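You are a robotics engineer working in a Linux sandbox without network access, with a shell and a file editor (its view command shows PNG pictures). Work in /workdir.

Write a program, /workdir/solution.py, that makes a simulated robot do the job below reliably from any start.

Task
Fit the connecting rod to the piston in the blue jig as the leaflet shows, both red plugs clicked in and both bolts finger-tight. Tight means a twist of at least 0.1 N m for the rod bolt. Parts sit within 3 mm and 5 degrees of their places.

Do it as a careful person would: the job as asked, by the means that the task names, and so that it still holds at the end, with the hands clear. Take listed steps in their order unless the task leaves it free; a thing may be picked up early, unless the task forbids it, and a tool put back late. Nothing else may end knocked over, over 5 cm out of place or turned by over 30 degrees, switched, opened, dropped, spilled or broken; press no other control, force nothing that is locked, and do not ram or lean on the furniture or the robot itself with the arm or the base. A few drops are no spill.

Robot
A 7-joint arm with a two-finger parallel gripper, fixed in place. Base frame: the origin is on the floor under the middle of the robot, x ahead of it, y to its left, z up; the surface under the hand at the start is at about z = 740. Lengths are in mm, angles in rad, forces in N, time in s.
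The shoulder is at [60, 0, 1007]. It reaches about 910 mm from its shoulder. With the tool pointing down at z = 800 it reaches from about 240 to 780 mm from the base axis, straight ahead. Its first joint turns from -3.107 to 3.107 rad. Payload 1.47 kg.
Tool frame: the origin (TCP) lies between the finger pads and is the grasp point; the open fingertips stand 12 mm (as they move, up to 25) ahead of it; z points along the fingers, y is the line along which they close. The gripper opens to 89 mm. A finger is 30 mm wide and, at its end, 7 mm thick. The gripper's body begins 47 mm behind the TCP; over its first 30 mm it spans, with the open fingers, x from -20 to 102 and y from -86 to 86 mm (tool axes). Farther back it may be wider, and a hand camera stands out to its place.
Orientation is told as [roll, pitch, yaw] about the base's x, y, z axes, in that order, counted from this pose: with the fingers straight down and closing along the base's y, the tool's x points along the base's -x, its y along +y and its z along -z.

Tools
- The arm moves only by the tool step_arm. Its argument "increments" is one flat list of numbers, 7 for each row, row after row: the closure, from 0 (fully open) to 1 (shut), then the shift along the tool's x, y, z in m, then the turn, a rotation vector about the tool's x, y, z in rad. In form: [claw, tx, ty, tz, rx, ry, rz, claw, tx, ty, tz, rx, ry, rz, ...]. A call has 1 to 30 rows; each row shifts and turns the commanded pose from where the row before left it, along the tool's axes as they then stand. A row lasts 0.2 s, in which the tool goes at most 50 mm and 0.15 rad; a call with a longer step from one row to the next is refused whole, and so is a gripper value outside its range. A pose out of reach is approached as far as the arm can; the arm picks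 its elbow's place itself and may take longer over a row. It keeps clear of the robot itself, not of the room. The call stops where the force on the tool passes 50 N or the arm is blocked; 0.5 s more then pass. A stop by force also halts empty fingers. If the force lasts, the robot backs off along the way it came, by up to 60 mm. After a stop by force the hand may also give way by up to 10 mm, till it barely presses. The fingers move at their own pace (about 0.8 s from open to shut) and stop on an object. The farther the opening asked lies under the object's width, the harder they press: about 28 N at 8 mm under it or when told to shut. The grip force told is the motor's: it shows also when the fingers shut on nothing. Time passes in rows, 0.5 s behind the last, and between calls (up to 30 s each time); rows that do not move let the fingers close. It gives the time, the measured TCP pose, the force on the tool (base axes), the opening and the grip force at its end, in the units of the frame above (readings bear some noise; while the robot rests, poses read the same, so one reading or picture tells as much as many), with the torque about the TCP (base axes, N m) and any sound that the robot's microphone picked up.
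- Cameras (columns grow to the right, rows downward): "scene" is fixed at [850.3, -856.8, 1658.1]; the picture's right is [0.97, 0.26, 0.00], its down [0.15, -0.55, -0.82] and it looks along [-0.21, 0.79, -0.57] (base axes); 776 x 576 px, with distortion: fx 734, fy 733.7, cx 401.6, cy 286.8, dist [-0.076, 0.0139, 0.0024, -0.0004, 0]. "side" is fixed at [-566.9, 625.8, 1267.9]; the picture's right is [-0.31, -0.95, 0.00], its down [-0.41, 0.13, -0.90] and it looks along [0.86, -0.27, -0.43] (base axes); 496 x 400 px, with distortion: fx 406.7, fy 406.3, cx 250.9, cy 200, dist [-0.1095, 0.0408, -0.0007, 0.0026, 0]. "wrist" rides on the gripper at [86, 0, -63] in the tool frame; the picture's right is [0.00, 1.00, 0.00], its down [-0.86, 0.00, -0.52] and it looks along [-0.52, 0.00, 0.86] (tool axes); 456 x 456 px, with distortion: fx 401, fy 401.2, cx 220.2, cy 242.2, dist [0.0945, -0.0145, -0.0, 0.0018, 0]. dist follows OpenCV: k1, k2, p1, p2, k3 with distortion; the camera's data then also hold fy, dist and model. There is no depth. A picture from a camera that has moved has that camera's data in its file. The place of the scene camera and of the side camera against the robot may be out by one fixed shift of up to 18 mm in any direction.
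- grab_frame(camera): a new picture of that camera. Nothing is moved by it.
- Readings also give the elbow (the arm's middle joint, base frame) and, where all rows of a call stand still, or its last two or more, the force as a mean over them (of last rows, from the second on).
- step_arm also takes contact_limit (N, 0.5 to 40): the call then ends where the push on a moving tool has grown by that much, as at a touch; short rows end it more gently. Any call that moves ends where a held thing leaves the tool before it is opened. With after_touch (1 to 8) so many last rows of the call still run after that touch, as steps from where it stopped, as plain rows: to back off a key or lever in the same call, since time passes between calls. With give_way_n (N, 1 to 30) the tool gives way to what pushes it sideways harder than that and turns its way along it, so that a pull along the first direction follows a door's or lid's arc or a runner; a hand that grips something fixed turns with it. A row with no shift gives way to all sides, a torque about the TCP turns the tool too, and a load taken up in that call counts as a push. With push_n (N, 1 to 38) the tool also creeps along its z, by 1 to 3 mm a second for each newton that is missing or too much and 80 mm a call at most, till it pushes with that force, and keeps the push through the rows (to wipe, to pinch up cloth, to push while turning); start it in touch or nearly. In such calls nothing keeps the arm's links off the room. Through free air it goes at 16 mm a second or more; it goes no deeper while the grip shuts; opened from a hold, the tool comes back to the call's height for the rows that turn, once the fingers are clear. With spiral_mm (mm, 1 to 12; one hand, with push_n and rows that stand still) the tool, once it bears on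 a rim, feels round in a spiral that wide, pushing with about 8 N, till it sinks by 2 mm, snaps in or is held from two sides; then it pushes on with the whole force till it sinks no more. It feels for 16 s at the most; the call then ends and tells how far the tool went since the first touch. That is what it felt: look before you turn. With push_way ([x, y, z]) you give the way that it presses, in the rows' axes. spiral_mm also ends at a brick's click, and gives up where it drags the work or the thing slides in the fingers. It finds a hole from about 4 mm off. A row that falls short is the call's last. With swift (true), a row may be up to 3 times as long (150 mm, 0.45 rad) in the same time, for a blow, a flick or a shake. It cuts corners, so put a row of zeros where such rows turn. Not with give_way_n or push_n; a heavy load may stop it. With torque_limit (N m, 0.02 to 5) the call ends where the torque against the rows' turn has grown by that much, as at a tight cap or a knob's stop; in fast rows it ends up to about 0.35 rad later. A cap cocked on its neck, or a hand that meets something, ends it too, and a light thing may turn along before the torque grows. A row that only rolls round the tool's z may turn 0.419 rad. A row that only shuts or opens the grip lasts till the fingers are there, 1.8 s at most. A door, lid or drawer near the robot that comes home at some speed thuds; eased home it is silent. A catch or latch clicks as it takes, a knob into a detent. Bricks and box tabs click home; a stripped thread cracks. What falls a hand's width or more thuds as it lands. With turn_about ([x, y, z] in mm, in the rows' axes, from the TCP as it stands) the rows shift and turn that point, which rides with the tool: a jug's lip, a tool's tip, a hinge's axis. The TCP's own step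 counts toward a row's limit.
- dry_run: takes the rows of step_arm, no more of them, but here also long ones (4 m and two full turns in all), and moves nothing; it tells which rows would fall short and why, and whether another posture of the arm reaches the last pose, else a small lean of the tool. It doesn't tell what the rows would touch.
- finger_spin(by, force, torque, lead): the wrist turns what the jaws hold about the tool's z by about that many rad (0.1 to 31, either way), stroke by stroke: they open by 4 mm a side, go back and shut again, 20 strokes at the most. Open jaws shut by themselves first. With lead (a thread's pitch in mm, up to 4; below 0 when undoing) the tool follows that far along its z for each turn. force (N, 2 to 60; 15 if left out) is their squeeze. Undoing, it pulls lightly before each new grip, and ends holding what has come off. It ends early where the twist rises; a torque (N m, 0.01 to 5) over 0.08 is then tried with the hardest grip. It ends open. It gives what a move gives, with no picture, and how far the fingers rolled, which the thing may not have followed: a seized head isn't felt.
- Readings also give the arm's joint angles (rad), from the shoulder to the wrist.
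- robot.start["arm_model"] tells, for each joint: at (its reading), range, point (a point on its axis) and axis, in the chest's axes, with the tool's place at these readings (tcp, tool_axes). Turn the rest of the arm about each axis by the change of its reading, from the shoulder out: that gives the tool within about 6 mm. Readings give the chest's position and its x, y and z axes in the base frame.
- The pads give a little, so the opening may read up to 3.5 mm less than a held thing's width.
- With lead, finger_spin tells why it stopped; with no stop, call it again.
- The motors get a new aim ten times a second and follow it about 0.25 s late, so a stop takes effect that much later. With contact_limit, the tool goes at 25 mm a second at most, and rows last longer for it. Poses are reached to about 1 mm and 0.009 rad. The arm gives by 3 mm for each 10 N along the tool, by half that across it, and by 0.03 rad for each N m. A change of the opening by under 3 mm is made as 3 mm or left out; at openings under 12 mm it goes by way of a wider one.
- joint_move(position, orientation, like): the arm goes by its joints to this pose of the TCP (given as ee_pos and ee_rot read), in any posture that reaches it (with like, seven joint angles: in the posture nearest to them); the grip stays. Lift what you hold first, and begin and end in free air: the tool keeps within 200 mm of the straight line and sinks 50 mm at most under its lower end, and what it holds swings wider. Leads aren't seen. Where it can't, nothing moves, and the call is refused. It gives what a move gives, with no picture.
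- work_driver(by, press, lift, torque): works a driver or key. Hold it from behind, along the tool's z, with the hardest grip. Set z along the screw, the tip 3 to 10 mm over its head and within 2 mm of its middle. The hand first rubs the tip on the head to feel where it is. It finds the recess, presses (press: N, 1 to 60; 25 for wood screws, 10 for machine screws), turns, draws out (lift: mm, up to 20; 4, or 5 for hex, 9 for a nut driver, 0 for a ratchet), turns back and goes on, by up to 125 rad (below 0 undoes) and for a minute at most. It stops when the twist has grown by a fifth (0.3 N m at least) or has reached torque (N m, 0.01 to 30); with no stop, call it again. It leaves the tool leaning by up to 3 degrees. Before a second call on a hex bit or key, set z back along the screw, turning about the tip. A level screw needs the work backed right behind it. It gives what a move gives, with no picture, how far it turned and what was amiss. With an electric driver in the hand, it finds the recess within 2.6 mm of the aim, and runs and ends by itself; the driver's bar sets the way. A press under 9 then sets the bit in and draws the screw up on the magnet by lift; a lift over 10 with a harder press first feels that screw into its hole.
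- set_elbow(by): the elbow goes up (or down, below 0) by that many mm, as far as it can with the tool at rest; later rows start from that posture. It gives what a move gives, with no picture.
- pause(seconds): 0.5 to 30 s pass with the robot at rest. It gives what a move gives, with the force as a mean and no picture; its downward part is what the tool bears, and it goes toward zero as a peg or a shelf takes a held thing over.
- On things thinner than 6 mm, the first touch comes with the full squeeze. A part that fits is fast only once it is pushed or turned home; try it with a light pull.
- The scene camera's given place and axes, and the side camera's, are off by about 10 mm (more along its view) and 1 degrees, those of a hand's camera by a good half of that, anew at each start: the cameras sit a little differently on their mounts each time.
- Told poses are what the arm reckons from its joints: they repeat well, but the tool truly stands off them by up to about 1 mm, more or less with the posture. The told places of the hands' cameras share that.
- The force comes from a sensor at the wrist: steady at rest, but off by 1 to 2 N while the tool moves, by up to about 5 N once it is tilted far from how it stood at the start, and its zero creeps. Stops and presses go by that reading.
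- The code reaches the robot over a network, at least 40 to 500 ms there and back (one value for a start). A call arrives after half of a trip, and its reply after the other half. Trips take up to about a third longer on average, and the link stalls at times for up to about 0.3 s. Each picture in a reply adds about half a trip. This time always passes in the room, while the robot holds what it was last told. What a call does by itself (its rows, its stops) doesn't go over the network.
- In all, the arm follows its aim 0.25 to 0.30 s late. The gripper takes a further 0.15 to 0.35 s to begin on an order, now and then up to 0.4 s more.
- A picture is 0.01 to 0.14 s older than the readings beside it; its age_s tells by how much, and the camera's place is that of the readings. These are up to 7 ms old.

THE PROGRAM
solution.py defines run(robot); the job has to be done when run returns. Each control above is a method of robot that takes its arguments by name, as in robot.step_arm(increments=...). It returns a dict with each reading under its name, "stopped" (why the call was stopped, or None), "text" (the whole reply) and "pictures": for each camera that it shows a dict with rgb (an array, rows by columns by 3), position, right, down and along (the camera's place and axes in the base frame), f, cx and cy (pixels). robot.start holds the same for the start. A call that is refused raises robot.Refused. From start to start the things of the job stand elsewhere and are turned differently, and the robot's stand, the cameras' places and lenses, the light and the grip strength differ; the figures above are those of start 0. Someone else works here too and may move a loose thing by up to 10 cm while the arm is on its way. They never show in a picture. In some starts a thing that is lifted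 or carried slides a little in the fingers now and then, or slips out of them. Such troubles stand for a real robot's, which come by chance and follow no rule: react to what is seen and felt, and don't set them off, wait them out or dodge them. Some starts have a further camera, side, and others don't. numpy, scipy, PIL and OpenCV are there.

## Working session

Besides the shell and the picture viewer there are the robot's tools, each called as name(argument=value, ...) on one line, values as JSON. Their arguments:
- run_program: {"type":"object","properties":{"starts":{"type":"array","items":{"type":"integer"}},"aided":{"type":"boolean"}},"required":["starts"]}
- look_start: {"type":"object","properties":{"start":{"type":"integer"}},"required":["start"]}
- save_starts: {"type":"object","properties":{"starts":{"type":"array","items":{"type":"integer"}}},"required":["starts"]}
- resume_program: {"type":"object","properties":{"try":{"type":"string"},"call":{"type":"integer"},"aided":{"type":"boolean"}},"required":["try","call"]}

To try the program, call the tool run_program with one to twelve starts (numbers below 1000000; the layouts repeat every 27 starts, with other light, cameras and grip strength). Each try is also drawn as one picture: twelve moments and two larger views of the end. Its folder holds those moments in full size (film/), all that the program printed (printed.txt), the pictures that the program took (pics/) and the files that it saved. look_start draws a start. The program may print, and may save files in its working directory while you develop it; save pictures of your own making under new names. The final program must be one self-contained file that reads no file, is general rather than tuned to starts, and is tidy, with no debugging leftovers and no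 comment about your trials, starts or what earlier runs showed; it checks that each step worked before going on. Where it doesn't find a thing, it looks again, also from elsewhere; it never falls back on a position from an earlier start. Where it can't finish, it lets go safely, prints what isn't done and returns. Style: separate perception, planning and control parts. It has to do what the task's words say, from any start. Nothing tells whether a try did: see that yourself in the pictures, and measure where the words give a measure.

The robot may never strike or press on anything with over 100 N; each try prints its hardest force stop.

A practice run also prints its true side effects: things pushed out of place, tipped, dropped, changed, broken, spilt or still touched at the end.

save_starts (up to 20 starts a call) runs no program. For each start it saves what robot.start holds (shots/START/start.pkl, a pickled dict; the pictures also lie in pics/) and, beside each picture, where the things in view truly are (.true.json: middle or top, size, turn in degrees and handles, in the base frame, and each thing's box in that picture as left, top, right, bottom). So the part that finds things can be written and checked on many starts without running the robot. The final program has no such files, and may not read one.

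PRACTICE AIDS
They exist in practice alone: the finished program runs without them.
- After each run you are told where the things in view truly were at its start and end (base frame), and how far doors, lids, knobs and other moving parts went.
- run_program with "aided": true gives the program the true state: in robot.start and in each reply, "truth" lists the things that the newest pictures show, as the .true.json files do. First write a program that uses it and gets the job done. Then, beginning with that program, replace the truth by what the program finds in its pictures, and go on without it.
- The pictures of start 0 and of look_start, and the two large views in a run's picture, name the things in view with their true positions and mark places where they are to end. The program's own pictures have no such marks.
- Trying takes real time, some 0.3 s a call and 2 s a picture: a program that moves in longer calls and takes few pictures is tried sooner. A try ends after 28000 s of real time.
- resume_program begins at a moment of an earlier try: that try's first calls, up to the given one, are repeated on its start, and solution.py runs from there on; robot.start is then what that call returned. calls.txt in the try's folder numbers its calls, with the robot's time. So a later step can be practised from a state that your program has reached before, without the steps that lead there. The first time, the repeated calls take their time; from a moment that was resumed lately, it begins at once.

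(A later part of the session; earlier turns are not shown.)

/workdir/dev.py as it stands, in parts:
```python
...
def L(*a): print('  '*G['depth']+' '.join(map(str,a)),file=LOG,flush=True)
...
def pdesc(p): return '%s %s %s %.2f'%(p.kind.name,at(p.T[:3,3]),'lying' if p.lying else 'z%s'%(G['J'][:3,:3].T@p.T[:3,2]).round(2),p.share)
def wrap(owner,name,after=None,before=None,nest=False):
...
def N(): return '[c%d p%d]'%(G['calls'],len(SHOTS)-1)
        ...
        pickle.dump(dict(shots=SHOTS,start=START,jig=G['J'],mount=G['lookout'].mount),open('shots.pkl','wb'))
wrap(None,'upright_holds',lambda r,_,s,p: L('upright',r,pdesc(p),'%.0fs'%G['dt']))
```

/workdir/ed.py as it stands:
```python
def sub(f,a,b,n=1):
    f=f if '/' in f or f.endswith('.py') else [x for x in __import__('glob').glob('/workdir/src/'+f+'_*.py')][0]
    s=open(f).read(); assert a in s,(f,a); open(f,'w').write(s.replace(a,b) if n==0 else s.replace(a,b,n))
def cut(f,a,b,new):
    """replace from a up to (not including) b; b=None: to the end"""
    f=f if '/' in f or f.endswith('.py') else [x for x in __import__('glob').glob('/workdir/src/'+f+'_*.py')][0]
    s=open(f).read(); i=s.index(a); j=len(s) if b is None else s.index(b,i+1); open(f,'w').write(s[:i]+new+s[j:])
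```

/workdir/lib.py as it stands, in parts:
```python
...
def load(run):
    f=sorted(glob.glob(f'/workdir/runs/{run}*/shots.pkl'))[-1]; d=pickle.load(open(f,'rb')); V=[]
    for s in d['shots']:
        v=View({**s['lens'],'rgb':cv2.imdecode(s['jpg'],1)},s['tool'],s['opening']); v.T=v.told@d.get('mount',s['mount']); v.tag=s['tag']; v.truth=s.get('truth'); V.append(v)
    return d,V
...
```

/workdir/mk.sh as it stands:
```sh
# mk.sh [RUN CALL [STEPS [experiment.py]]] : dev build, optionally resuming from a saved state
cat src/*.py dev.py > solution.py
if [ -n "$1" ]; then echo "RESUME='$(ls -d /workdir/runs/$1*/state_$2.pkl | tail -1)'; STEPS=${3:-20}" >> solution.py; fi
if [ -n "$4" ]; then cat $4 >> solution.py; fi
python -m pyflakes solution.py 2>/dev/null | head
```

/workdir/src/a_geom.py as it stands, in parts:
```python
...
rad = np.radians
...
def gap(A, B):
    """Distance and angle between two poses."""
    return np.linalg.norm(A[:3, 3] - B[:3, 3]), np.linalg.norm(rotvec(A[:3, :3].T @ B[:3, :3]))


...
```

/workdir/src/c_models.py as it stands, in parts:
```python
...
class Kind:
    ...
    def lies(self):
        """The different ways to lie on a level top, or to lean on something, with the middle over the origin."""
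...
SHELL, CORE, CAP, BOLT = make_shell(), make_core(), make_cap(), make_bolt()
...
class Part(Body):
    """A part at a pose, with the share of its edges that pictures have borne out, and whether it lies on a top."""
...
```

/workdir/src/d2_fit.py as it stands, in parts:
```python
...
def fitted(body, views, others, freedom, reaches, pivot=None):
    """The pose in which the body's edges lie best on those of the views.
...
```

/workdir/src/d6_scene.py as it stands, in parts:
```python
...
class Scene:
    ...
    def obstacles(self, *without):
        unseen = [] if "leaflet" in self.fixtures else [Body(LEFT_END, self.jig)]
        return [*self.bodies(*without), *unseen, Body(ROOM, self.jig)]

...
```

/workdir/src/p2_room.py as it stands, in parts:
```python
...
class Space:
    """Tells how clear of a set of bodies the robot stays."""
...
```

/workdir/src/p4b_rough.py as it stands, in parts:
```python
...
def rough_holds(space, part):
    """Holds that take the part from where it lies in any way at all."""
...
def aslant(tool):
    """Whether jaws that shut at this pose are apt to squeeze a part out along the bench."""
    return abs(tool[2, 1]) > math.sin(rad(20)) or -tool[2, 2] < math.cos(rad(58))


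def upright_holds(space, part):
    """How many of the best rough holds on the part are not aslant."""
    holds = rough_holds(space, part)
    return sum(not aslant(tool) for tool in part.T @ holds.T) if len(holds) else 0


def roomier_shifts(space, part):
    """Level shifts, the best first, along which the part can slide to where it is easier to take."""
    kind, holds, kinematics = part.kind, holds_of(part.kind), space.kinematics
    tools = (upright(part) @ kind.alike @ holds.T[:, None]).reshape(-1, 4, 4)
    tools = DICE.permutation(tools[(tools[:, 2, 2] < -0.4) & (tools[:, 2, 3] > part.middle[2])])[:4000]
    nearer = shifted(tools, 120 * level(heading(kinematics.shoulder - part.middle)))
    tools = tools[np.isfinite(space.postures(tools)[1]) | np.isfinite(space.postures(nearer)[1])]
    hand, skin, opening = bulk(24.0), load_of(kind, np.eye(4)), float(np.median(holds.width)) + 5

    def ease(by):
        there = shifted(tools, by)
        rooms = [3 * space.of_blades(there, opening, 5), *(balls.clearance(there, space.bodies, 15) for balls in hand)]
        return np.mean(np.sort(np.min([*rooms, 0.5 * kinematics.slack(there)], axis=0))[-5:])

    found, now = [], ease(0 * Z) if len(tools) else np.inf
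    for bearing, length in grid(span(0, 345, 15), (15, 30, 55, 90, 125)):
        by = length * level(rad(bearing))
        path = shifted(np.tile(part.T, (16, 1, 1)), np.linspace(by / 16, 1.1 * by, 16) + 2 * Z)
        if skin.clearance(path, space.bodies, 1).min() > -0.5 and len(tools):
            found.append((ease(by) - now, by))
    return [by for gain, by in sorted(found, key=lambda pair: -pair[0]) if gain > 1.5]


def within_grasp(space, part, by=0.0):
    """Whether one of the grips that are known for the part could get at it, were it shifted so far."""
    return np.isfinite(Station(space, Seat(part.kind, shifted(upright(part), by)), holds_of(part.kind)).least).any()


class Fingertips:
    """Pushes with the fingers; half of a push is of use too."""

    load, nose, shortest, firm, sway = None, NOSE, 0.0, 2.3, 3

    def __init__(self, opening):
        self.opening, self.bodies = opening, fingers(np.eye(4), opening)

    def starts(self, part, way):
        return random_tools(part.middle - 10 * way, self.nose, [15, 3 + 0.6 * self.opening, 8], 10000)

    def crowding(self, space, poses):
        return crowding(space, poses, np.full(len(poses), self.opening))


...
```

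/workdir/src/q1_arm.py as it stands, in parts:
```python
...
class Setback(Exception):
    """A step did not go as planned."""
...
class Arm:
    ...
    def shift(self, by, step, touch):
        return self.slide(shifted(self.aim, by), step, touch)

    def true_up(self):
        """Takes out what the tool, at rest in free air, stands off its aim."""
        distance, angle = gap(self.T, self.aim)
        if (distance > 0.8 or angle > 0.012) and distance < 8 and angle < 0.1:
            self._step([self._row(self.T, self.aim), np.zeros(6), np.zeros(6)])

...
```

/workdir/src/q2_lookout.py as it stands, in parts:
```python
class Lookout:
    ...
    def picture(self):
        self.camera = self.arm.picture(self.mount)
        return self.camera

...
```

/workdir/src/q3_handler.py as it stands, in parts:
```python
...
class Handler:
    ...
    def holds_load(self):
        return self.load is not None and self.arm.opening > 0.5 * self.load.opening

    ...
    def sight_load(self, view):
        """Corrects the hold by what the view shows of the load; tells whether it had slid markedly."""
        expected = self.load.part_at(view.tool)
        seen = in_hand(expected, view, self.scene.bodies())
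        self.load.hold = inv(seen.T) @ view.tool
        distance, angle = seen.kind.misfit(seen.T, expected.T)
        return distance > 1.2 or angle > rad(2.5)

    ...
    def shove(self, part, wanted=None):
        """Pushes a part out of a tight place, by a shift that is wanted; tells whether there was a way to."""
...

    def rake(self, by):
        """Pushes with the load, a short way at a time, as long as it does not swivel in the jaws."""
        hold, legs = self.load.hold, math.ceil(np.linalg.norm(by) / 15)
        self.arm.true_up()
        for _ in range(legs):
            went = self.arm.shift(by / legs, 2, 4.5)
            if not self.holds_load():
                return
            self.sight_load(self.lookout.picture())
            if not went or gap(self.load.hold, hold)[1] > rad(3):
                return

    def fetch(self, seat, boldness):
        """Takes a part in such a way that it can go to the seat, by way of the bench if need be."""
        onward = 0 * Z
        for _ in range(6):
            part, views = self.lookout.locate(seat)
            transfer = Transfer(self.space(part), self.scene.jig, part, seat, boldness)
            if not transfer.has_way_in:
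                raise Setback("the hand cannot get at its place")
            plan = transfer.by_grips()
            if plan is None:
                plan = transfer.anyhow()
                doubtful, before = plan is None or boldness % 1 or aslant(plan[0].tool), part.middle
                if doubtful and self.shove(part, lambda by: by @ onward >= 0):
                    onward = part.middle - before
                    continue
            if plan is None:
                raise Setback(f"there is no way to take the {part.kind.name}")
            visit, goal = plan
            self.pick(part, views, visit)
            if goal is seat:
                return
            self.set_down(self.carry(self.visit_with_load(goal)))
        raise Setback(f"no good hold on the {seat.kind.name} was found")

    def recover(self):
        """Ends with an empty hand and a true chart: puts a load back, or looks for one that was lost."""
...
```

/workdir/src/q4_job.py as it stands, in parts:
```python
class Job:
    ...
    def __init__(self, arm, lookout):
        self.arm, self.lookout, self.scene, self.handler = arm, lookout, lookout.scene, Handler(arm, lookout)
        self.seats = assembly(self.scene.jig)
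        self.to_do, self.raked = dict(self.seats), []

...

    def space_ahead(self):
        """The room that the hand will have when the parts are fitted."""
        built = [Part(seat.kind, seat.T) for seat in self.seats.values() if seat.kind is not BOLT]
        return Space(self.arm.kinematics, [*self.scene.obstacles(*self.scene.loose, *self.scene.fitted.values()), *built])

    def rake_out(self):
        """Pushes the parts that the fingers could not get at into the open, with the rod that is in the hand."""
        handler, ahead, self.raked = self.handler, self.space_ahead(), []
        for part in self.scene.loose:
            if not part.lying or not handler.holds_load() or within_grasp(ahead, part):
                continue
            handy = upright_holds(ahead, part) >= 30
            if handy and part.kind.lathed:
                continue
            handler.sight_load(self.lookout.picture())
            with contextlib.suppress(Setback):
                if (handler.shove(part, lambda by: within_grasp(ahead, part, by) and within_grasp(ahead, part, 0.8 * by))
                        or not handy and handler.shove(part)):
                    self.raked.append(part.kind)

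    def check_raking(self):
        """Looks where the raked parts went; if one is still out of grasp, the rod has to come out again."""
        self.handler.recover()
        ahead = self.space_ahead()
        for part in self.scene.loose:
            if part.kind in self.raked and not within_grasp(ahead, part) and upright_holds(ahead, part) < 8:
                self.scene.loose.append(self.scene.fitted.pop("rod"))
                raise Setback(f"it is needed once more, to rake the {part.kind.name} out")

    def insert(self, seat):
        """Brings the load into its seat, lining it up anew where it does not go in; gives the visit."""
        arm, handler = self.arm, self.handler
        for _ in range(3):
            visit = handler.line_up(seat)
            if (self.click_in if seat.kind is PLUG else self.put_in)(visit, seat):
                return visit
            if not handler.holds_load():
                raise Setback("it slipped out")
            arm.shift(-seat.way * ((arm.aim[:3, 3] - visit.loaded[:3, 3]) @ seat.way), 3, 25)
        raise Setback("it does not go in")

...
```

View /workdir/v/a.png

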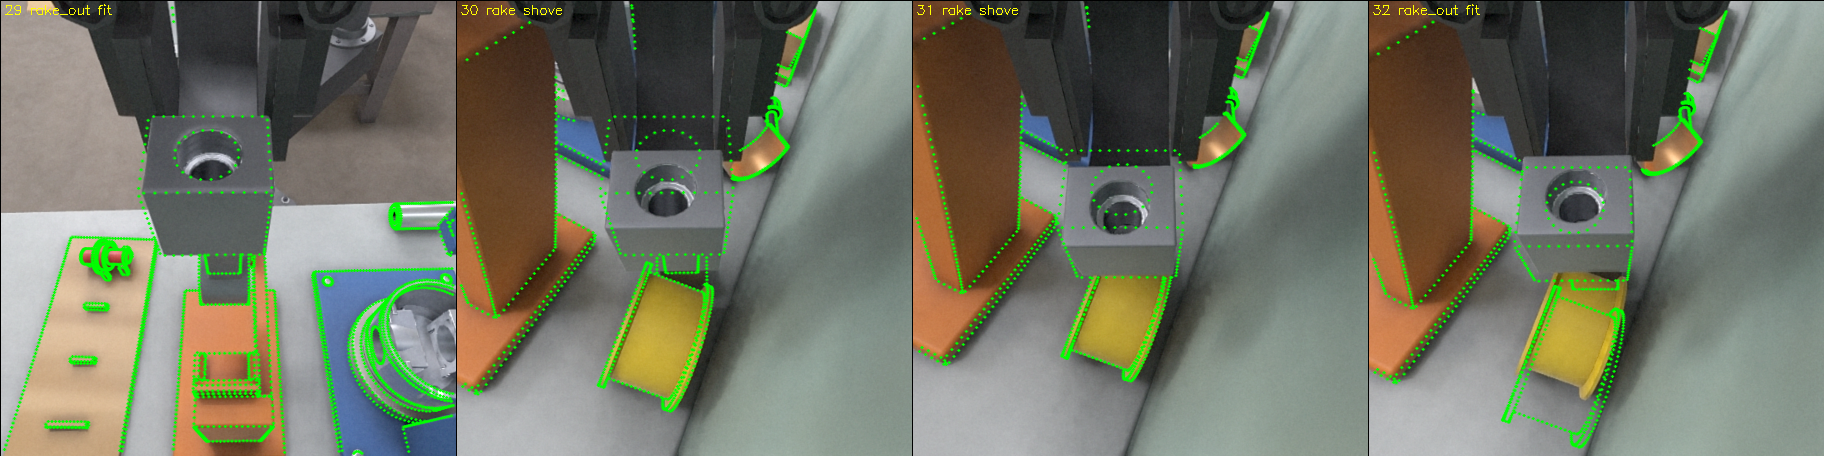

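```bash
cd /workdir; sed -n 14,56p src/c_models.py | cut -c1-170; sed -n 84,224p src/c_models.py | cut -c1-190
```

```text
BENCH = np.array([[-880, -172], [620, 158]])
TINTS = {"grey": (0, 0), "wood": (0.22, -0.4), "copper": (0.35, -0.5), "orange": (0.62, -0.72), "red": (1.0, 0),
         "yellow": (0.17, -1.15), "blue": (-0.5, 0.42)}


def hanger(split):
    """The two pockets that carry the rod's ears, and the bar that joins them."""
    ledge, chamfer, top = split - 25.4, split - 18.9, split - 15.0
    pocket = [block((-18, 18), (30.2, 51.8), (split - 37.3, ledge)),
              prism([(46, ledge), (51.8, ledge), (51.8, top), (49, top), (46, chamfer)], -18, 18)]
    cheek = [(12.55, ledge), (18, ledge), (18, top), (15.5, top), (12.55, chamfer)]
    pocket += [prism(cheek, 32.2, 45.8).at(spin(Z, np.pi / 2)), prism(cheek, -45.8, -32.2).at(spin(Z, -np.pi / 2))]
    return [block((-25.9, -18), (-51.8, 51.8), (split - 49.2, split - 34.3)),
            *pocket, *(solid.at(HALF_TURN) for solid in pocket)]


def cradle(T):
    """The posts on which a plug lies, its stem along x."""
    posts = [block((-19, -13), (-3, 3), (8, 19))]
    for side in (1, -1):
        posts += [block((1.2, 5.8), (14 * side, 17.5 * side), (8, 24.6)),
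                  block((17.2, 22.9), (7.6 * side, 11.3 * side), (8, 26))]
    return [post.at(T) for post in posts]


def half_bearing(boss, inner=26.7, outer=33.9):
    """The arch that is both the cap and, upside down, the rod's big end."""
    rise = math.asin(boss / outer)
    return prism([(inner, 0), (45.5, 0), (45.5, boss), *arc(outer, rise, np.pi - rise, 10),
                  (-45.5, boss), (-45.5, 0), *arc(inner, np.pi, 0, 16)[:-1]], -12, 12)


def piston():
    flat = math.acos(PISTON_FLAT / 42.6)
    side = arc(42.6, flat - np.pi / 2, np.pi / 2 - flat, 12)
    waist = prism(side + [(-y, -z) for y, z in side], 42, 80).at(spin(Y, -np.pi / 2))
    solids = [lathe([(0, 11.5), (42.6, 11.5), (42.6, 42), (0, 42)], 32), tube(39.3, 42.6, 80, 88.2, 32)]
    holes = [hole_mark((0, 0, PISTON_FLAT), 13.8, pose((0, 0, PIN_HEIGHT)) @ spin(Y, turned))
             for turned in (np.pi / 2, -np.pi / 2)]
    bored = Solid(waist.triangles, lambda p: np.maximum(waist.distance(p), 13.8 - np.hypot(p[:, 1], p[:, 2] - PIN_HEIGHT)))
    return Mesh(solids + [bored], holes)




class Grip:
    """A family of ways to hold a part, all with the jaws closing along the same line.

    The pads should cover `need` of the contact points; `toward` is the tool's way at no tilt.
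    Slides and depths tell how far beside and past the anchor the fingertips may stand, `margin` how
    far they have to keep off the part's wider pieces, and `reserve` how far it should be able to slide.
    """

    def __init__(self, width, across, toward, anchor, contacts, need, tilts, slides, depths,
                 cost=0.0, centring=0.01, margin=0.0, reserve=0.0):
        self.width, self.across, self.toward, self.anchor = width, across, toward, np.array(anchor, float)
        self.contacts, self.need, self.cost, self.centring, self.margin = contacts, need, cost, centring, margin
        self.tilts, self.slides, self.depths, self.reserve = rad(np.array(tilts, float)), slides, depths, reserve


class Kind:
    """A kind of loose part: its shape, the turns that leave it alike, its rests and its grips.

    A lathed part may be turned about its z at will; `rolls` are those of such turns that look different.
    `drops` are the heights over the bench at which it may be let go without tumbling, and
    `leans` are the ways, besides its rests, in which it may be found after a fall.
    """

    def __init__(self, name, mesh, colour, rests, grips, lathed=False, reversible=False, rolls=(0,), drops=(0,),
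                 leans=()):
        self.name, self.mesh, self.colour, self.grips, self.lathed = name, mesh, colour, grips, lathed
        self.rolls, self.drops, self.leans = [spin(Z, rad(roll)) for roll in rolls], drops, leans
        self.rests = [shifted(T, -Z * apply(T, mesh.corners)[:, 2].min()) for T in rests]
        turns = [spin(Z, a) for a in np.arange(24) * np.pi / 12] if lathed else [np.eye(4), HALF_TURN]
        self.alike = np.array(turns + [T @ UPSIDE_DOWN for T in turns if reversible])
        self.skin = thinned(mesh.points, 5)

    def misfit(self, T, goal):
        """How far, in mm and rad, the part at T is from the goal."""
        D = inv(goal) @ T
        angles = [angle_between(D[:3, 2], S[:3, 2]) if self.lathed else gap(D, S)[1] for S in self.alike]
        return np.linalg.norm(apply(D, self.mesh.middle) - self.mesh.middle), min(angles)

    def lies(self):
        """The different ways to lie on a level top, or to lean on something, with the middle over the origin."""
        found, yaws = [], [spin(Z, rad(yaw)) for yaw in span(0, 359, 15 if self.mesh.radius < 32 else 10)]
        for T in (yaw @ rest for rest in self.rests for yaw in yaws):
            if all(self.misfit(T, other)[1] > 0.05 for other in found):
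                found.append(T)
        found += [yaw @ lean for lean in self.leans for yaw in yaws]
        return [shifted(T, [*-apply(T, self.mesh.middle)[:2], -apply(T, self.mesh.corners)[:, 2].min()]) for T in found]


def on_axis(z0, z1):
    return grid([0], [0], np.arange(z0, z1 + 0.1))


def on_face(mesh, x, limit=46):
    points = grid([x], np.arange(-limit, limit + 1), np.arange(-35, 36))
    return points[mesh.distance(points, 1) < -0.2] * [0, 1, 1]


def span(start, stop, step):
    return np.arange(start, stop + step / 2, step)


def make_rod():
    shank = [(-9.3, -120), (9.3, -120), (13.8, -42), (20, -28), (-20, -28), (-13.8, -42)]
    mesh = Mesh([half_bearing(25.4).at(UPSIDE_DOWN), prism(shank, -7.7, 7.7),
                 tube(13.9, 18.2, -12, 12, 32).at(pose((0, 0, PIN_HEIGHT - SPLIT_HEIGHT)) @ Z_TO_X)],
                [hole_mark((0, y, 0), 6.2) for y in (-BOLT_SPAN, BOLT_SPAN)])
    grips = [Grip(24, X, -Z, (0, 0, -30), on_face(mesh, 11), 160, span(-40, 40, 10), span(-12, 12, 4),
                  span(0, 9, 1.5), centring=0.15),
             Grip(27.5, Y, -X, (0, 0, -62), grid(span(-6, 6, 2), [0], span(-75, -47, 2)), 60, span(-60, 30, 15),
                  span(-16, 16, 4), span(2, 14, 3), 2.5),
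             Grip(24.5, Y, -X, (0, 0, -90), grid(span(-6, 6, 2), [0], span(-103, -75, 2)), 60, span(-60, 30, 15),
                  span(-12, 12, 4), span(2, 14, 3), 4.5)]
    leans = [spin(Y, rad(90 - rise)) @ spin(Z, rad(roll))
             for roll, rise in ((0, 9), (0, -9), (25, 6), (-25, 6), (55, 11), (-55, 11), (90, 14))]
    return Kind("rod", mesh, "grey", [Z_TO_X], grips, leans=leans)


def make_pin():
    grips = [Grip(27.4, Y, -X, (0, 0, 0), on_axis(-30, 30), 16, span(-50, 50, 10), span(0, 30, 5), span(4, 28, 4))]
    return Kind("pin", Mesh([tube(7.5, 13.72, -32, 32, 32, 1.45)]), "grey", [Z_TO_X, np.eye(4)], grips, True, True)


def make_plug():
    profile = [(0, -20), (7, -20), (7.75, -19.2), (7.75, -2.6), (16.45, -2.6), (16.45, 0), (12.85, 0), (12.85, 6),
               (12.1, 6.8), (7.2, 6.8), (7.2, 23.5), (5.5, 26), (0, 26)]
    grips = [Grip(15.5, Y, -X, (0, 0, -11), on_axis(-19, -4), 13, [*span(-90, -15, 15), *span(-7, 35, 7)],
                  span(-20, 20, 2), span(3, 15, 3))]
    rests = [spin(Y, rad(69)), spin(Y, rad(116)), np.eye(4)]
    return Kind("plug", Mesh([lathe(profile, 32)], spacing=1.5), "red", rests, grips, True)


def make_sleeve():
    mesh = Mesh([tube(4.25, 6, -8, 8, 24, 0.6)], spacing=1.5)
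    grips = [Grip(12, Y, -Z, (0, 0, 4), on_axis(-7, 7), 5, span(0, 90, 15), span(-18, 18, 3), span(1.5, 10.5, 1.5))]
    return Kind("sleeve", mesh, "grey", [np.eye(4), Z_TO_X], grips, True, True)


def make_shell():
    mesh = Mesh([prism(arc(26.4, 0, np.pi, 16) + arc(24.4, np.pi, 0, 16), -11.85, 11.85)])
    bow = np.array([(0, *p) for p in arc(25.4, 0, np.pi, 80)])
    grips = [Grip(23.7, X, -Z, (0, 0, 25.4), bow, 14, span(-45, 45, 15), span(-12, 12, 6), span(3, 13, 2), reserve=8),
             Grip(23.7, X, -Z, (0, 0, 25.4), bow, 14, span(135, 225, 15), span(-24, 24, 6), span(-5, 5, 1), reserve=8),
             Grip(52.8, Y, -Z, (0, 0, 1), grid(span(-11, 11, 2), [0], (1, 4)), 10, span(-180, 165, 15), span(-15, 15, 5),
                  (-0.5, 2, 6, 10), 1.0, reserve=10)]
    return Kind("shell", mesh, "copper", [np.eye(4), UPSIDE_DOWN, Z_TO_X], grips, drops=(0, 14, 19))


def make_core():
    profile = [(0, -16), (28, -16), (28, -13.7), (24.15, -13.7), (24.15, 13.7), (28, 13.7), (28, 16), (0, 16)]
    disc = np.array([(*p, 0) for p in grid(span(-27, 27, 3), span(-27, 27, 3)) if np.hypot(*p) < 27])
    grips = [Grip(32, Z, -X, (0, 0, 0), disc, 70, [0], [0], span(-12, 8, 4)),
             Grip(56, Y, -Z, (0, 0, 0), grid([0], [0], (-14.7, 14.7)), 2, span(0, 60, 15), span(-12, 12, 4),
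                  span(0, 16, 4), 1.0)]
    return Kind("core", Mesh([lathe(profile, 32)]), "yellow", [Z_TO_X, np.eye(4)], grips, True, True)


def make_cap():
    mesh = Mesh([half_bearing(CAP_BOSS)], [hole_mark((0, y, CAP_BOSS), 4.4) for y in (-BOLT_SPAN, BOLT_SPAN)])
    grips = [Grip(24, X, -Z, (0, 0, 30), on_face(mesh, 11, 30), 70, span(-50, 50, 10), span(-12, 12, 3),
                  span(0, 9, 1.5))]
    return Kind("cap", mesh, "grey", [np.eye(4), Z_TO_X], grips)


def make_bolt():
    shank = [(0, -37), (2.8, -37), (3.6, -36.2), (3.6, 0), (8.3, 0), (8.3, 1.5), (0, 1.5)]
    mesh = Mesh([lathe(shank, 20), lathe([(0, 1.5), (7.5, 1.5), (7.5, 12), (0, 12)], 6)], spacing=1.5)
    grips = [Grip(13.6, Y, -Z, (0, 0, 7.5), on_axis(3, 11), 6, span(0, 90, 15), span(-18, 18, 1.5), span(1.5, 7.5, 2),
                  margin=1.3),
             Grip(7.3, Y, -X, (0, 0, -17), on_axis(-36, -2), 20, span(-45, 45, 15), span(-6, 6, 3), span(3, 12, 1.5),
                  margin=1.3)]
    return Kind("bolt", mesh, "grey", [spin(Y, rad(82.6)), UPSIDE_DOWN], grips, True, rolls=(0, 20, 40), drops=(0, 5))


ROD, PIN, PLUG, SLEEVE = make_rod(), make_pin(), make_plug(), make_sleeve()
SHELL, CORE, CAP, BOLT = make_shell(), make_core(), make_cap(), make_bolt()
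STOCK = {ROD: 1, PIN: 1, PLUG: 2, SLEEVE: 2, SHELL: 2, CORE: 1, CAP: 1, BOLT: 2}
```

```bash
cd /workdir; for d in runs/04[458]* runs/05[178]*; do echo -n "$(basename $d): "; awk '/^== pin/{exit} /^== rod/{f=1} f&&/pads|plan |SHOVE|true_up/{print}' $d/log.txt 2>/dev/null | sed -E 's/ true .*//; s/^ +//; s/pads [0-9.]+ //; s/SHOVE ([a-z]+).*None.*//; s/SHOVE ([a-z]+).*/RAKE-\1/; s/plan \(.\[ *[-0-9.]+ +[-0-9.]+ +([0-9.]+) *\] tilt ([0-9]+).*/z\1,t\2/; s/ +/ /g; s/ deg//' | tr '\n' ' ' | cut -c1-330; echo; done
```

```text
044_start13: z160.3,t0 [-0.6 0.2] -0.2 plan = plan_shove(space, part, filter(wanted or np.any, roomier_shifts(space, part)), pushers) wrap(None,'plan_shove',lambda r,*a: L('SHOVE',pdesc(a[1]),r and (desc(r[1]),r[0].opening,(r[3]@G['J'][:3,:2]).round()),'%.0fs'%G['dt'])) 

044_start15: z161.1,t0 [ 0.4 -0.4] -0.0 plan = plan_shove(space, part, filter(wanted or np.any, roomier_shifts(space, part)), pushers) wrap(None,'plan_shove',lambda r,*a: L('SHOVE',pdesc(a[1]),r and (desc(r[1]),r[0].opening,(r[3]@G['J'][:3,:2]).round()),'%.0fs'%G['dt'])) 

044_start16: z161.6,t0 [-0.1 0.1] -0.0 p29 plan = plan_shove(space, part, filter(wanted or np.any, roomier_shifts(space, part)), pushers) wrap(None,'plan_shove',lambda r,*a: L('SHOVE',pdesc(a[1]),r and (desc(r[1]),r[0].opening,(r[3]@G['J'][:3,:2]).round()),'%.0fs'%G['dt'])) 

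044_start18: z161.4,t0 [0.5 0.8] 0.5 plan = plan_shove(space, part, filter(wanted or np.any, roomier_shifts(space, part)), pushers) wrap(None,'plan_shove',lambda r,*a: L('SHOVE',pdesc(a[1]),r and (desc(r[1]),r[0].opening,(r[3]@G['J'][:3,:2]).round()),'%.0fs'%G['dt'])) 

044_start9: z161.5,t0 [-0.1 0.2] 0.0 plan = plan_shove(space, part, filter(wanted or np.any, roomier_shifts(space, part)), pushers) wrap(None,'plan_shove',lambda r,*a: L('SHOVE',pdesc(a[1]),r and (desc(r[1]),r[0].opening,(r[3]@G['J'][:3,:2]).round()),'%.0fs'%G['dt'])) 

045_start13: z160.2,t0 [-0.6 -0.1] -0.1  RAKE-sleeve true_up 2.7 0.003 -> 0.1 0.003 [0. 0.8] 0.0 

045_start15: z161.3,t0 [ 0.2 -0.5] -0.0 RAKE-sleeve [0. 0.1] 0.2 

045_start16: z161.6,t0 [-0.2 0.1] -0.0 p29   [-0.1 0.2] 0.0 p30 RAKE-sleeve true_up 0.9 0.001 -> 0.5 0.002 [ 0.6 -0.1] -0.0 p31 [-1.7 -0.9] -1.6 p32 

045_start18: z161.3,t0 [0.7 0.4] 0.6 RAKE-bolt [-0.5 -0.2] -0.2 RAKE-sleeve true_up 1.9 0.005 -> 0.9 0.007 [-0.3 0.3] -0.3 

045_start9: z161.4,t0 [ 0. -0.1] 0.1   [ 0.1 -0.2] 0.1 RAKE-bolt [0.4 0.2] 0.1 

048_start12: z161.6,t0 [-0.2 0. ] -0.0 p29  [-0.1 0.1] 0.0 p30 RAKE-shell true_up 1.7 0.002 -> 0.7 0.002 [-1.9 0.6] -1.7 p31  [ 0.1 -0. ] -0.3 p32 [-0.4 -0.3] -0.3 p33 

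048_start14: z161.5,t0 [0.6 0.4] 0.1 [-0.3 -0.3] -0.3 

048_start17: 
048_start19: z161.1,t0 [-0.1 0. ] -0.2 RAKE-pin [0.1 0.1] -0.1  [-0.3 -0.2] -0.2 RAKE-shell [-0.2 -0.1] 0.2 p32 

048_start20: 
048_start21: z161.2,t0 true_up 0.8 0.004 -> 1.0 0.006 [-0.3 -0.1] -0.2 p29 RAKE-bolt [0.3 0.2] -0.1 p30 RAKE-shell true_up 1.9 0.005 -> 0.2 0.005 [-0.2 -0.2] -0.1 p31 

048_start22: 
048_start23: z161.5,t0 [-0.4 -0.2] -0.0 RAKE-core true_up 2.4 0.002 -> 0.8 0.002 plan None 0s RAKE-rod plan None 0s z31.3,t45 [ 5.4 -0.3] -0.0 RAKE-core true_up 1.0 0.004 -> 0.6 0.007 [0.6 0.7] -0.2 

051_start17: z161.4,t0 [0.1 0. ] 0.0 p32  [0.7 0.4] -0.1 p33 [-0.4 -0.3] -0.1 p34 

051_start20: z161.2,t0 [-0.4 -0.2] -0.0 RAKE-sleeve true_up 1.7 0.004 -> 0.3 0.002 [0. 0.1] 0.1 [0.2 0.1] 0.1 [0.1 0.1] 0.1 [-0.1 0. ] -0.1 [-0.3 -0.1] -0.0 [1. 5.7] 0.7 

051_start22: z161.3,t0 [0.4 0.2] 0.1 

051_start24: z161.2,t0 true_up 0.8 0.002 -> 0.8 0.002 [ 0.1 -0. ] 0.1  [ 0. -0.] 0.0  [ 0. -0.] -0.0  [-0.1 -0.1] -0.0 

057_start10: z161.8,t0 [0.3 0.1] 0.2 p29 RAKE-bolt [0.3 0.2] 0.2 p30 [ 0. -0.] 0.0 p31 [-0.4 -0.2] -0.0 p32 [0.1 0.2] 0.0 p33 [-0.1 0. ] -0.0 p34 [-0. 0.] -0.0 p35 [-1.2 -0.5] -1.5 p36 [0.1 0.2] -0.3 p37 

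057_start24: z161.5,t0 [0.1 0. ] 0.0  [0. 0.] -0.0  [0. 0.] -0.0  [-0.2 -0.1] -0.1 

057_start25: 
057_start26: z161.4,t0 [-0.2 0. ] -0.1 RAKE-core [0.5 0.2] -0.0 [-0. -0.1] -0.0 [0.2 0. ] 0.0 [-0.1 -0.2] -0.0 [0.2 0. ] -0.0 [ 0.1 -0. ] 0.0 [-0. -0.1] -0.0 [ 0.1 -0. ] -0.0  [0.1 0. ] 0.0  [-0.4 -0.1] 0.1 

058_start64: z161.4,t0 [-0.2 -0. ] 0.0 p29 

058_start78: z161.6,t0 [-0.2 -0. ] -0.1  RAKE-shell [0.2 0.2] -0.0 [0.1 0.1] -0.0 [-0.2 -0.1] -0.0 [0.1 0.1] 0.0 [-0.1 -0. ] -0.0 [-0.2 -0.1] 0.1 

058_start79: z161.3,t0 [-0.2 -0.1] -0.2 

058_start80: z161.5,t0 [-0. 0.1] -0.0 RAKE-core true_up 3.4 0.008 -> 3.4 0.009 [1.7 6.1] -1.1 [-6.4 2.2] -5.2 [-1.3 -1.6] 0.4  RAKE-shell plan None 0s  plan None 2s  plan None 2s plan None 0s plan None 0s plan None 2s plan None 2s  plan None 0s RAKE-rod plan None 0s RAKE-rod plan None 2s  plan None 2s  plan None 2s  plan None 2s plan None 0s
```

```bash
cd /workdir; python - <<'E'
from ed import *
cut('q4','    def space_ahead(self):','    def insert(self, seat):','''    def space_ahead(self):
        """The room that the hand will have when the parts are fitted."""
        scene = self.scene
        built = [Part(seat.kind, seat.T) for seat in self.seats.values() if seat.kind is not BOLT]
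        return Space(self.arm.kinematics, [*scene.obstacles(*scene.loose, *scene.fitted.values()), *built])

    def rake_out(self):
        """Pushes the parts that the fingers could not get at into the open, with the rod that is in the hand."""
        handler, ahead = self.handler, self.space_ahead()
        stuck = [part for part in self.scene.loose if is_stuck(ahead, part)]
        self.to_rake = [part.kind for part in stuck]
        for part in stuck:
            def frees(by):
                return within_grasp(ahead, part, by) and within_grasp(ahead, part, 0.8 * by)

            with contextlib.suppress(Setback):
                if handler.holds_firmly() and not (handler.shove(part, frees) or handler.shove(part)):
                    self.to_rake.remove(part.kind)

    def check_raking(self):
        """Looks where the raked parts went; if one is still stuck, the rod has to come out again."""
        self.handler.recover()
        for part in self.scene.loose:
            if part.kind in self.to_rake and is_stuck(self.space_ahead(), part):
                self.scene.loose.append(self.scene.fitted.pop("rod"))
                raise Setback(f"it is needed once more, to rake the {part.kind.name} out")

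''')
sub('q4','self.to_do, self.raked =','self.to_do, self.to_rake =')
cut('/workdir/src/p4b_rough.py','def upright_holds(space, part):','def roomier_shifts','')
sub('/workdir/src/p4b_rough.py','''class Fingertips:''','''def is_stuck(space, part):
    """Whether neither a known grip nor a good choice of upright rough holds could take the part where it lies."""
    if not part.lying or within_grasp(space, part):
        return False
    holds = rough_holds(space, part)
    return len(holds) < 10 or sum(not aslant(tool) for tool in part.T @ holds.T) < 10


class Fingertips:''')
cut('q3','    def rake(self, by):','    def fetch(self','''    def holds_firmly(self):
        """Whether the load, by the look of it, still sits in the jaws as it was taken."""
        if not self.holds_load():
            return False
        self.sight_load(self.lookout.picture())
        distance, angle = gap(self.load.hold, self.load.origin.hold)
        return distance < 3 and angle < rad(3)

    def rake(self, by):
        """Pushes with the load, a short way at a time, as long as it stays firm in the jaws."""
        legs = math.ceil(np.linalg.norm(by) / 15)
        for leg in range(legs):
            if not self.holds_firmly():
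                return
            if not leg:
                self.arm.true_up()
            if not self.arm.shift(by / legs, 2, 4.5):
                return

''')
sub('dev.py',"wrap(None,'upright_holds',lambda r,_,s,p: L('upright',r,pdesc(p),'%.0fs'%G['dt']))","wrap(None,'is_stuck',lambda r,_,s,p: G['dt']>6 and L('SHOVE? stuck',r,pdesc(p),'%.0fs'%G['dt']))\nwrap(Handler,'holds_firmly',lambda r,_,h: r or L('!!! not firm',gap(h.load.hold,h.load.origin.hold),N()))")
E
sh mk.sh; grep -n "def gap" -A5 src/a_geom.py
```

```text
95:def gap(A, B):
96-    """Distance and angle between two poses."""
97-    return np.linalg.norm(A[:3, 3] - B[:3, 3]), np.linalg.norm(rotvec(A[:3, :3].T @ B[:3, :3]))
98-
99-
100-def between(A, B, s):
```

run_program(starts=[107,108,109,110], aided=true)

```text
start 107: the program ran to its end; ended at 2614 s after 1165 calls; force stops 0; side effects: none; picture: runs/059_start107/film.png
truly, at the start (base frame, mm): connecting rod middle [372.0, 375.0, 831.0], turned -47.0 degrees; rod bearing cap middle [523.0, 99.0, 757.0], turned 162.0 degrees; bare piston middle [266.0, 492.0, 790.0], turned -45.0 degrees; gudgeon pin middle [122.0, 430.0, 754.0], turned 135.0 degrees; bearing shell middle [359.0, 583.0, 753.0], turned -173.0 degrees; bearing shell middle [549.0, 217.0, 753.0], turned -52.0 degrees; yellow transit core middle [467.0, 471.0, 768.0], turned 52.0 degrees; dowel sleeve middle [121.0, 527.0, 756.0], turned 16.0 degrees; dowel sleeve middle [99.0, 690.0, 756.0], turned 102.0 degrees; red pin plug middle [120.0, 632.0, 767.0], turned 130.0 degrees; red pin plug middle [391.0, 225.0, 767.0], turned 124.0 degrees; rod bolt middle [329.0, 628.0, 747.0], turned 36.0 degrees; rod bolt middle [49.0, 571.0, 755.0],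 turned 107.0 degrees; narrow parts board middle [461.0, 281.0, 753.0], turned -49.0 degrees; orange rod stand middle [379.0, 382.0, 816.0], turned -47.0 degrees
truly, at the end (base frame, mm): connecting rod middle [266.0, 492.0, 859.0], turned -46.0 degrees; rod bearing cap middle [266.0, 492.0, 953.0], turned -46.0 degrees; bare piston middle [266.0, 492.0, 790.0], turned -44.0 degrees; gudgeon pin middle [267.0, 491.0, 801.0], turned 135.0 degrees; bearing shell middle [266.0, 492.0, 923.0], turned 134.0 degrees; bearing shell middle [266.0, 491.0, 949.0], turned -46.0 degrees; yellow transit core middle [265.0, 492.0, 935.0], turned -46.0 degrees; dowel sleeve middle [292.0, 517.0, 937.0], turned 47.0 degrees; dowel sleeve middle [240.0, 466.0, 937.0], turned -169.0 degrees; red pin plug middle [240.0, 518.0, 801.0], turned -134.0 degrees; red pin plug middle [293.0, 466.0, 801.0], turned 46.0 degrees; rod bolt middle [240.0, 466.0, 947.0], turned 144.0 degrees; rod bolt middle [292.0, 517.0, 947.0], turned 128.0 degrees; orange rod stand middle [379.0, 382.0, 816.0], turned -46.0 degrees; narrow parts board middle [461.0, 281.0, 753.0], turned -49.0 degrees
lower shell: the shell cannot be brought to its place as it is held
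lower shell: no good hold on the shell was found
All parts are fitted.

start 108: the program ran to its end; ended at 1250 s after 423 calls; force stops 0; side effects: none; picture: runs/059_start108/film.png
truly, at the start (base frame, mm): connecting rod middle [624.0, 129.0, 831.0], turned -37.0 degrees; rod bearing cap middle [850.0, -18.0, 757.0], turned -44.0 degrees; bare piston middle [549.0, 280.0, 790.0], turned -45.0 degrees; gudgeon pin middle [391.0, 497.0, 762.0], turned 11.0 degrees; bearing shell middle [726.0, 236.0, 753.0], turned 52.0 degrees; bearing shell middle [899.0, 68.0, 753.0], turned -49.0 degrees; yellow transit core middle [778.0, -103.0, 768.0], turned -125.0 degrees; dowel sleeve middle [595.0, 412.0, 748.0], turned -42.0 degrees; dowel sleeve middle [535.0, 406.0, 748.0], turned -166.0 degrees; red pin plug middle [385.0, 402.0, 767.0], turned 128.0 degrees; red pin plug middle [666.0, 12.0, 767.0], turned 127.0 degrees; rod bolt middle [506.0, 530.0, 746.0], turned -64.0 degrees; rod bolt middle [261.0, 396.0, 752.0], turned 126.0 degrees; orange rod stand middle [630.0, 137.0, 816.0], turned -37.0 degrees
truly, at the end (base frame, mm): connecting rod middle [549.0, 279.0, 859.0], turned -45.0 degrees; rod bearing cap middle [850.0, -18.0, 757.0], turned -44.0 degrees; bare piston middle [549.0, 280.0, 790.0], turned -45.0 degrees; gudgeon pin middle [549.0, 280.0, 801.0], turned -45.0 degrees; bearing shell middle [726.0, 236.0, 753.0], turned 52.0 degrees; bearing shell middle [899.0, 68.0, 753.0], turned -49.0 degrees; yellow transit core middle [778.0, -103.0, 768.0], turned -125.0 degrees; dowel sleeve middle [637.0, 376.0, 748.0], turned -42.0 degrees; red pin plug middle [523.0, 306.0, 801.0], turned 44.0 degrees;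 red pin plug middle [575.0, 253.0, 801.0], turned 45.0 degrees; rod bolt middle [506.0, 530.0, 746.0], turned -64.0 degrees; rod bolt middle [261.0, 396.0, 752.0], turned 126.0 degrees; orange rod stand middle [631.0, 137.0, 816.0], turned -37.0 degrees
rear sleeve: the sleeve is no longer there
front sleeve: there is no way to take the sleeve
front sleeve: there is no way to take the sleeve
front sleeve: there is no way to take the sleeve
front sleeve: there is no way to take the sleeve
front sleeve: there is no way to take the sleeve
front sleeve: there is no way to take the sleeve
front sleeve: there is no way to take the sleeve
Not done: front sleeve, lower shell, core, upper shell, cap, rear bolt, front bolt.

start 109: the program ran to its end; ended at 1722 s after 717 calls; force stops 0; side effects: none; picture: runs/059_start109/film.png
truly, at the start (base frame, mm): connecting rod middle [687.0, -236.0, 831.0], turned -75.0 degrees; rod bearing cap middle [507.0, -143.0, 757.0], turned -137.0 degrees; bare piston middle [636.0, -90.0, 790.0], turned -90.0 degrees; gudgeon pin middle [584.0, 182.0, 761.0], turned -88.0 degrees; bearing shell middle [753.0, -464.0, 753.0], turned 173.0 degrees; bearing shell middle [678.0, -453.0, 753.0], turned -98.0 degrees; yellow transit core middle [604.0, -482.0, 768.0], turned 36.0 degrees; dowel sleeve middle [515.0, -11.0, 748.0], turned -128.0 degrees; dowel sleeve middle [516.0, 146.0, 756.0], turned -11.0 degrees; red pin plug middle [600.0, 108.0, 767.0], turned 79.0 degrees; red pin plug middle [520.0, -362.0, 767.0], turned 84.0 degrees; rod bolt middle [700.0, 167.0, 755.0], turned 76.0 degrees; rod bolt middle [671.0, 121.0, 755.0], turned 138.0 degrees; narrow parts board middle [610.0, -363.0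, 753.0], turned -89.0 degrees
truly, at the end (base frame, mm): connecting rod middle [636.0, -89.0, 859.0], turned 90.0 degrees; rod bearing cap middle [636.0, -89.0, 953.0], turned -90.0 degrees; bare piston middle [636.0, -90.0, 790.0], turned -90.0 degrees; gudgeon pin middle [636.0, -90.0, 801.0], turned 90.0 degrees; bearing shell middle [636.0, -90.0, 923.0], turned 90.0 degrees; bearing shell middle [636.0, -89.0, 949.0], turned -90.0 degrees; yellow transit core middle [636.0, -90.0, 935.0], turned 90.0 degrees; dowel sleeve middle [672.0, -89.0, 937.0], turned -85.0 degrees; dowel sleeve middle [599.0, -90.0, 937.0], turned 159.0 degrees; red pin plug middle [636.0, -53.0, 801.0], turned -180.0 degrees; red pin plug middle [636.0, -127.0, 801.0], turned 0.0 degrees; rod bolt middle [599.0, -89.0, 947.0], turned 96.0 degrees; rod bolt middle [672.0, -89.0, 947.0], turned 107.0 degrees
All parts are fitted.

start 110: the program ran to its end; ended at 1187 s after 620 calls; force stops 0; side effects: none; picture: runs/059_start110/film.png
truly, at the start (base frame, mm): 
truly, at the end (base frame, mm): connecting rod middle [586.0, -90.0, 859.0], turned -90.0 degrees; rod bearing cap middle [586.0, -90.0, 953.0], turned 90.0 degrees; bare piston middle [586.0, -90.0, 790.0], turned -90.0 degrees; gudgeon pin middle [586.0, -91.0, 801.0], turned 90.0 degrees; bearing shell middle [587.0, -90.0, 923.0], turned -90.0 degrees; bearing shell middle [586.0, -90.0, 949.0], turned -91.0 degrees; yellow transit core middle [586.0, -90.0, 935.0], turned 90.0 degrees; dowel sleeve middle [550.0, -90.0, 937.0], turned 90.0 degrees; red pin plug middle [586.0, -53.0, 801.0], turned -1.0 degrees; red pin plug middle [586.0, -127.0, 801.0], turned 0.0 degrees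; rod bolt middle [550.0, -89.0, 947.0], turned -113.0 degrees; rod bolt middle [623.0, -90.0, 947.0], turned -106.0 degrees; orange rod stand middle [536.0, -241.0, 816.0], turned -84.0 degrees
All parts are fitted.
```

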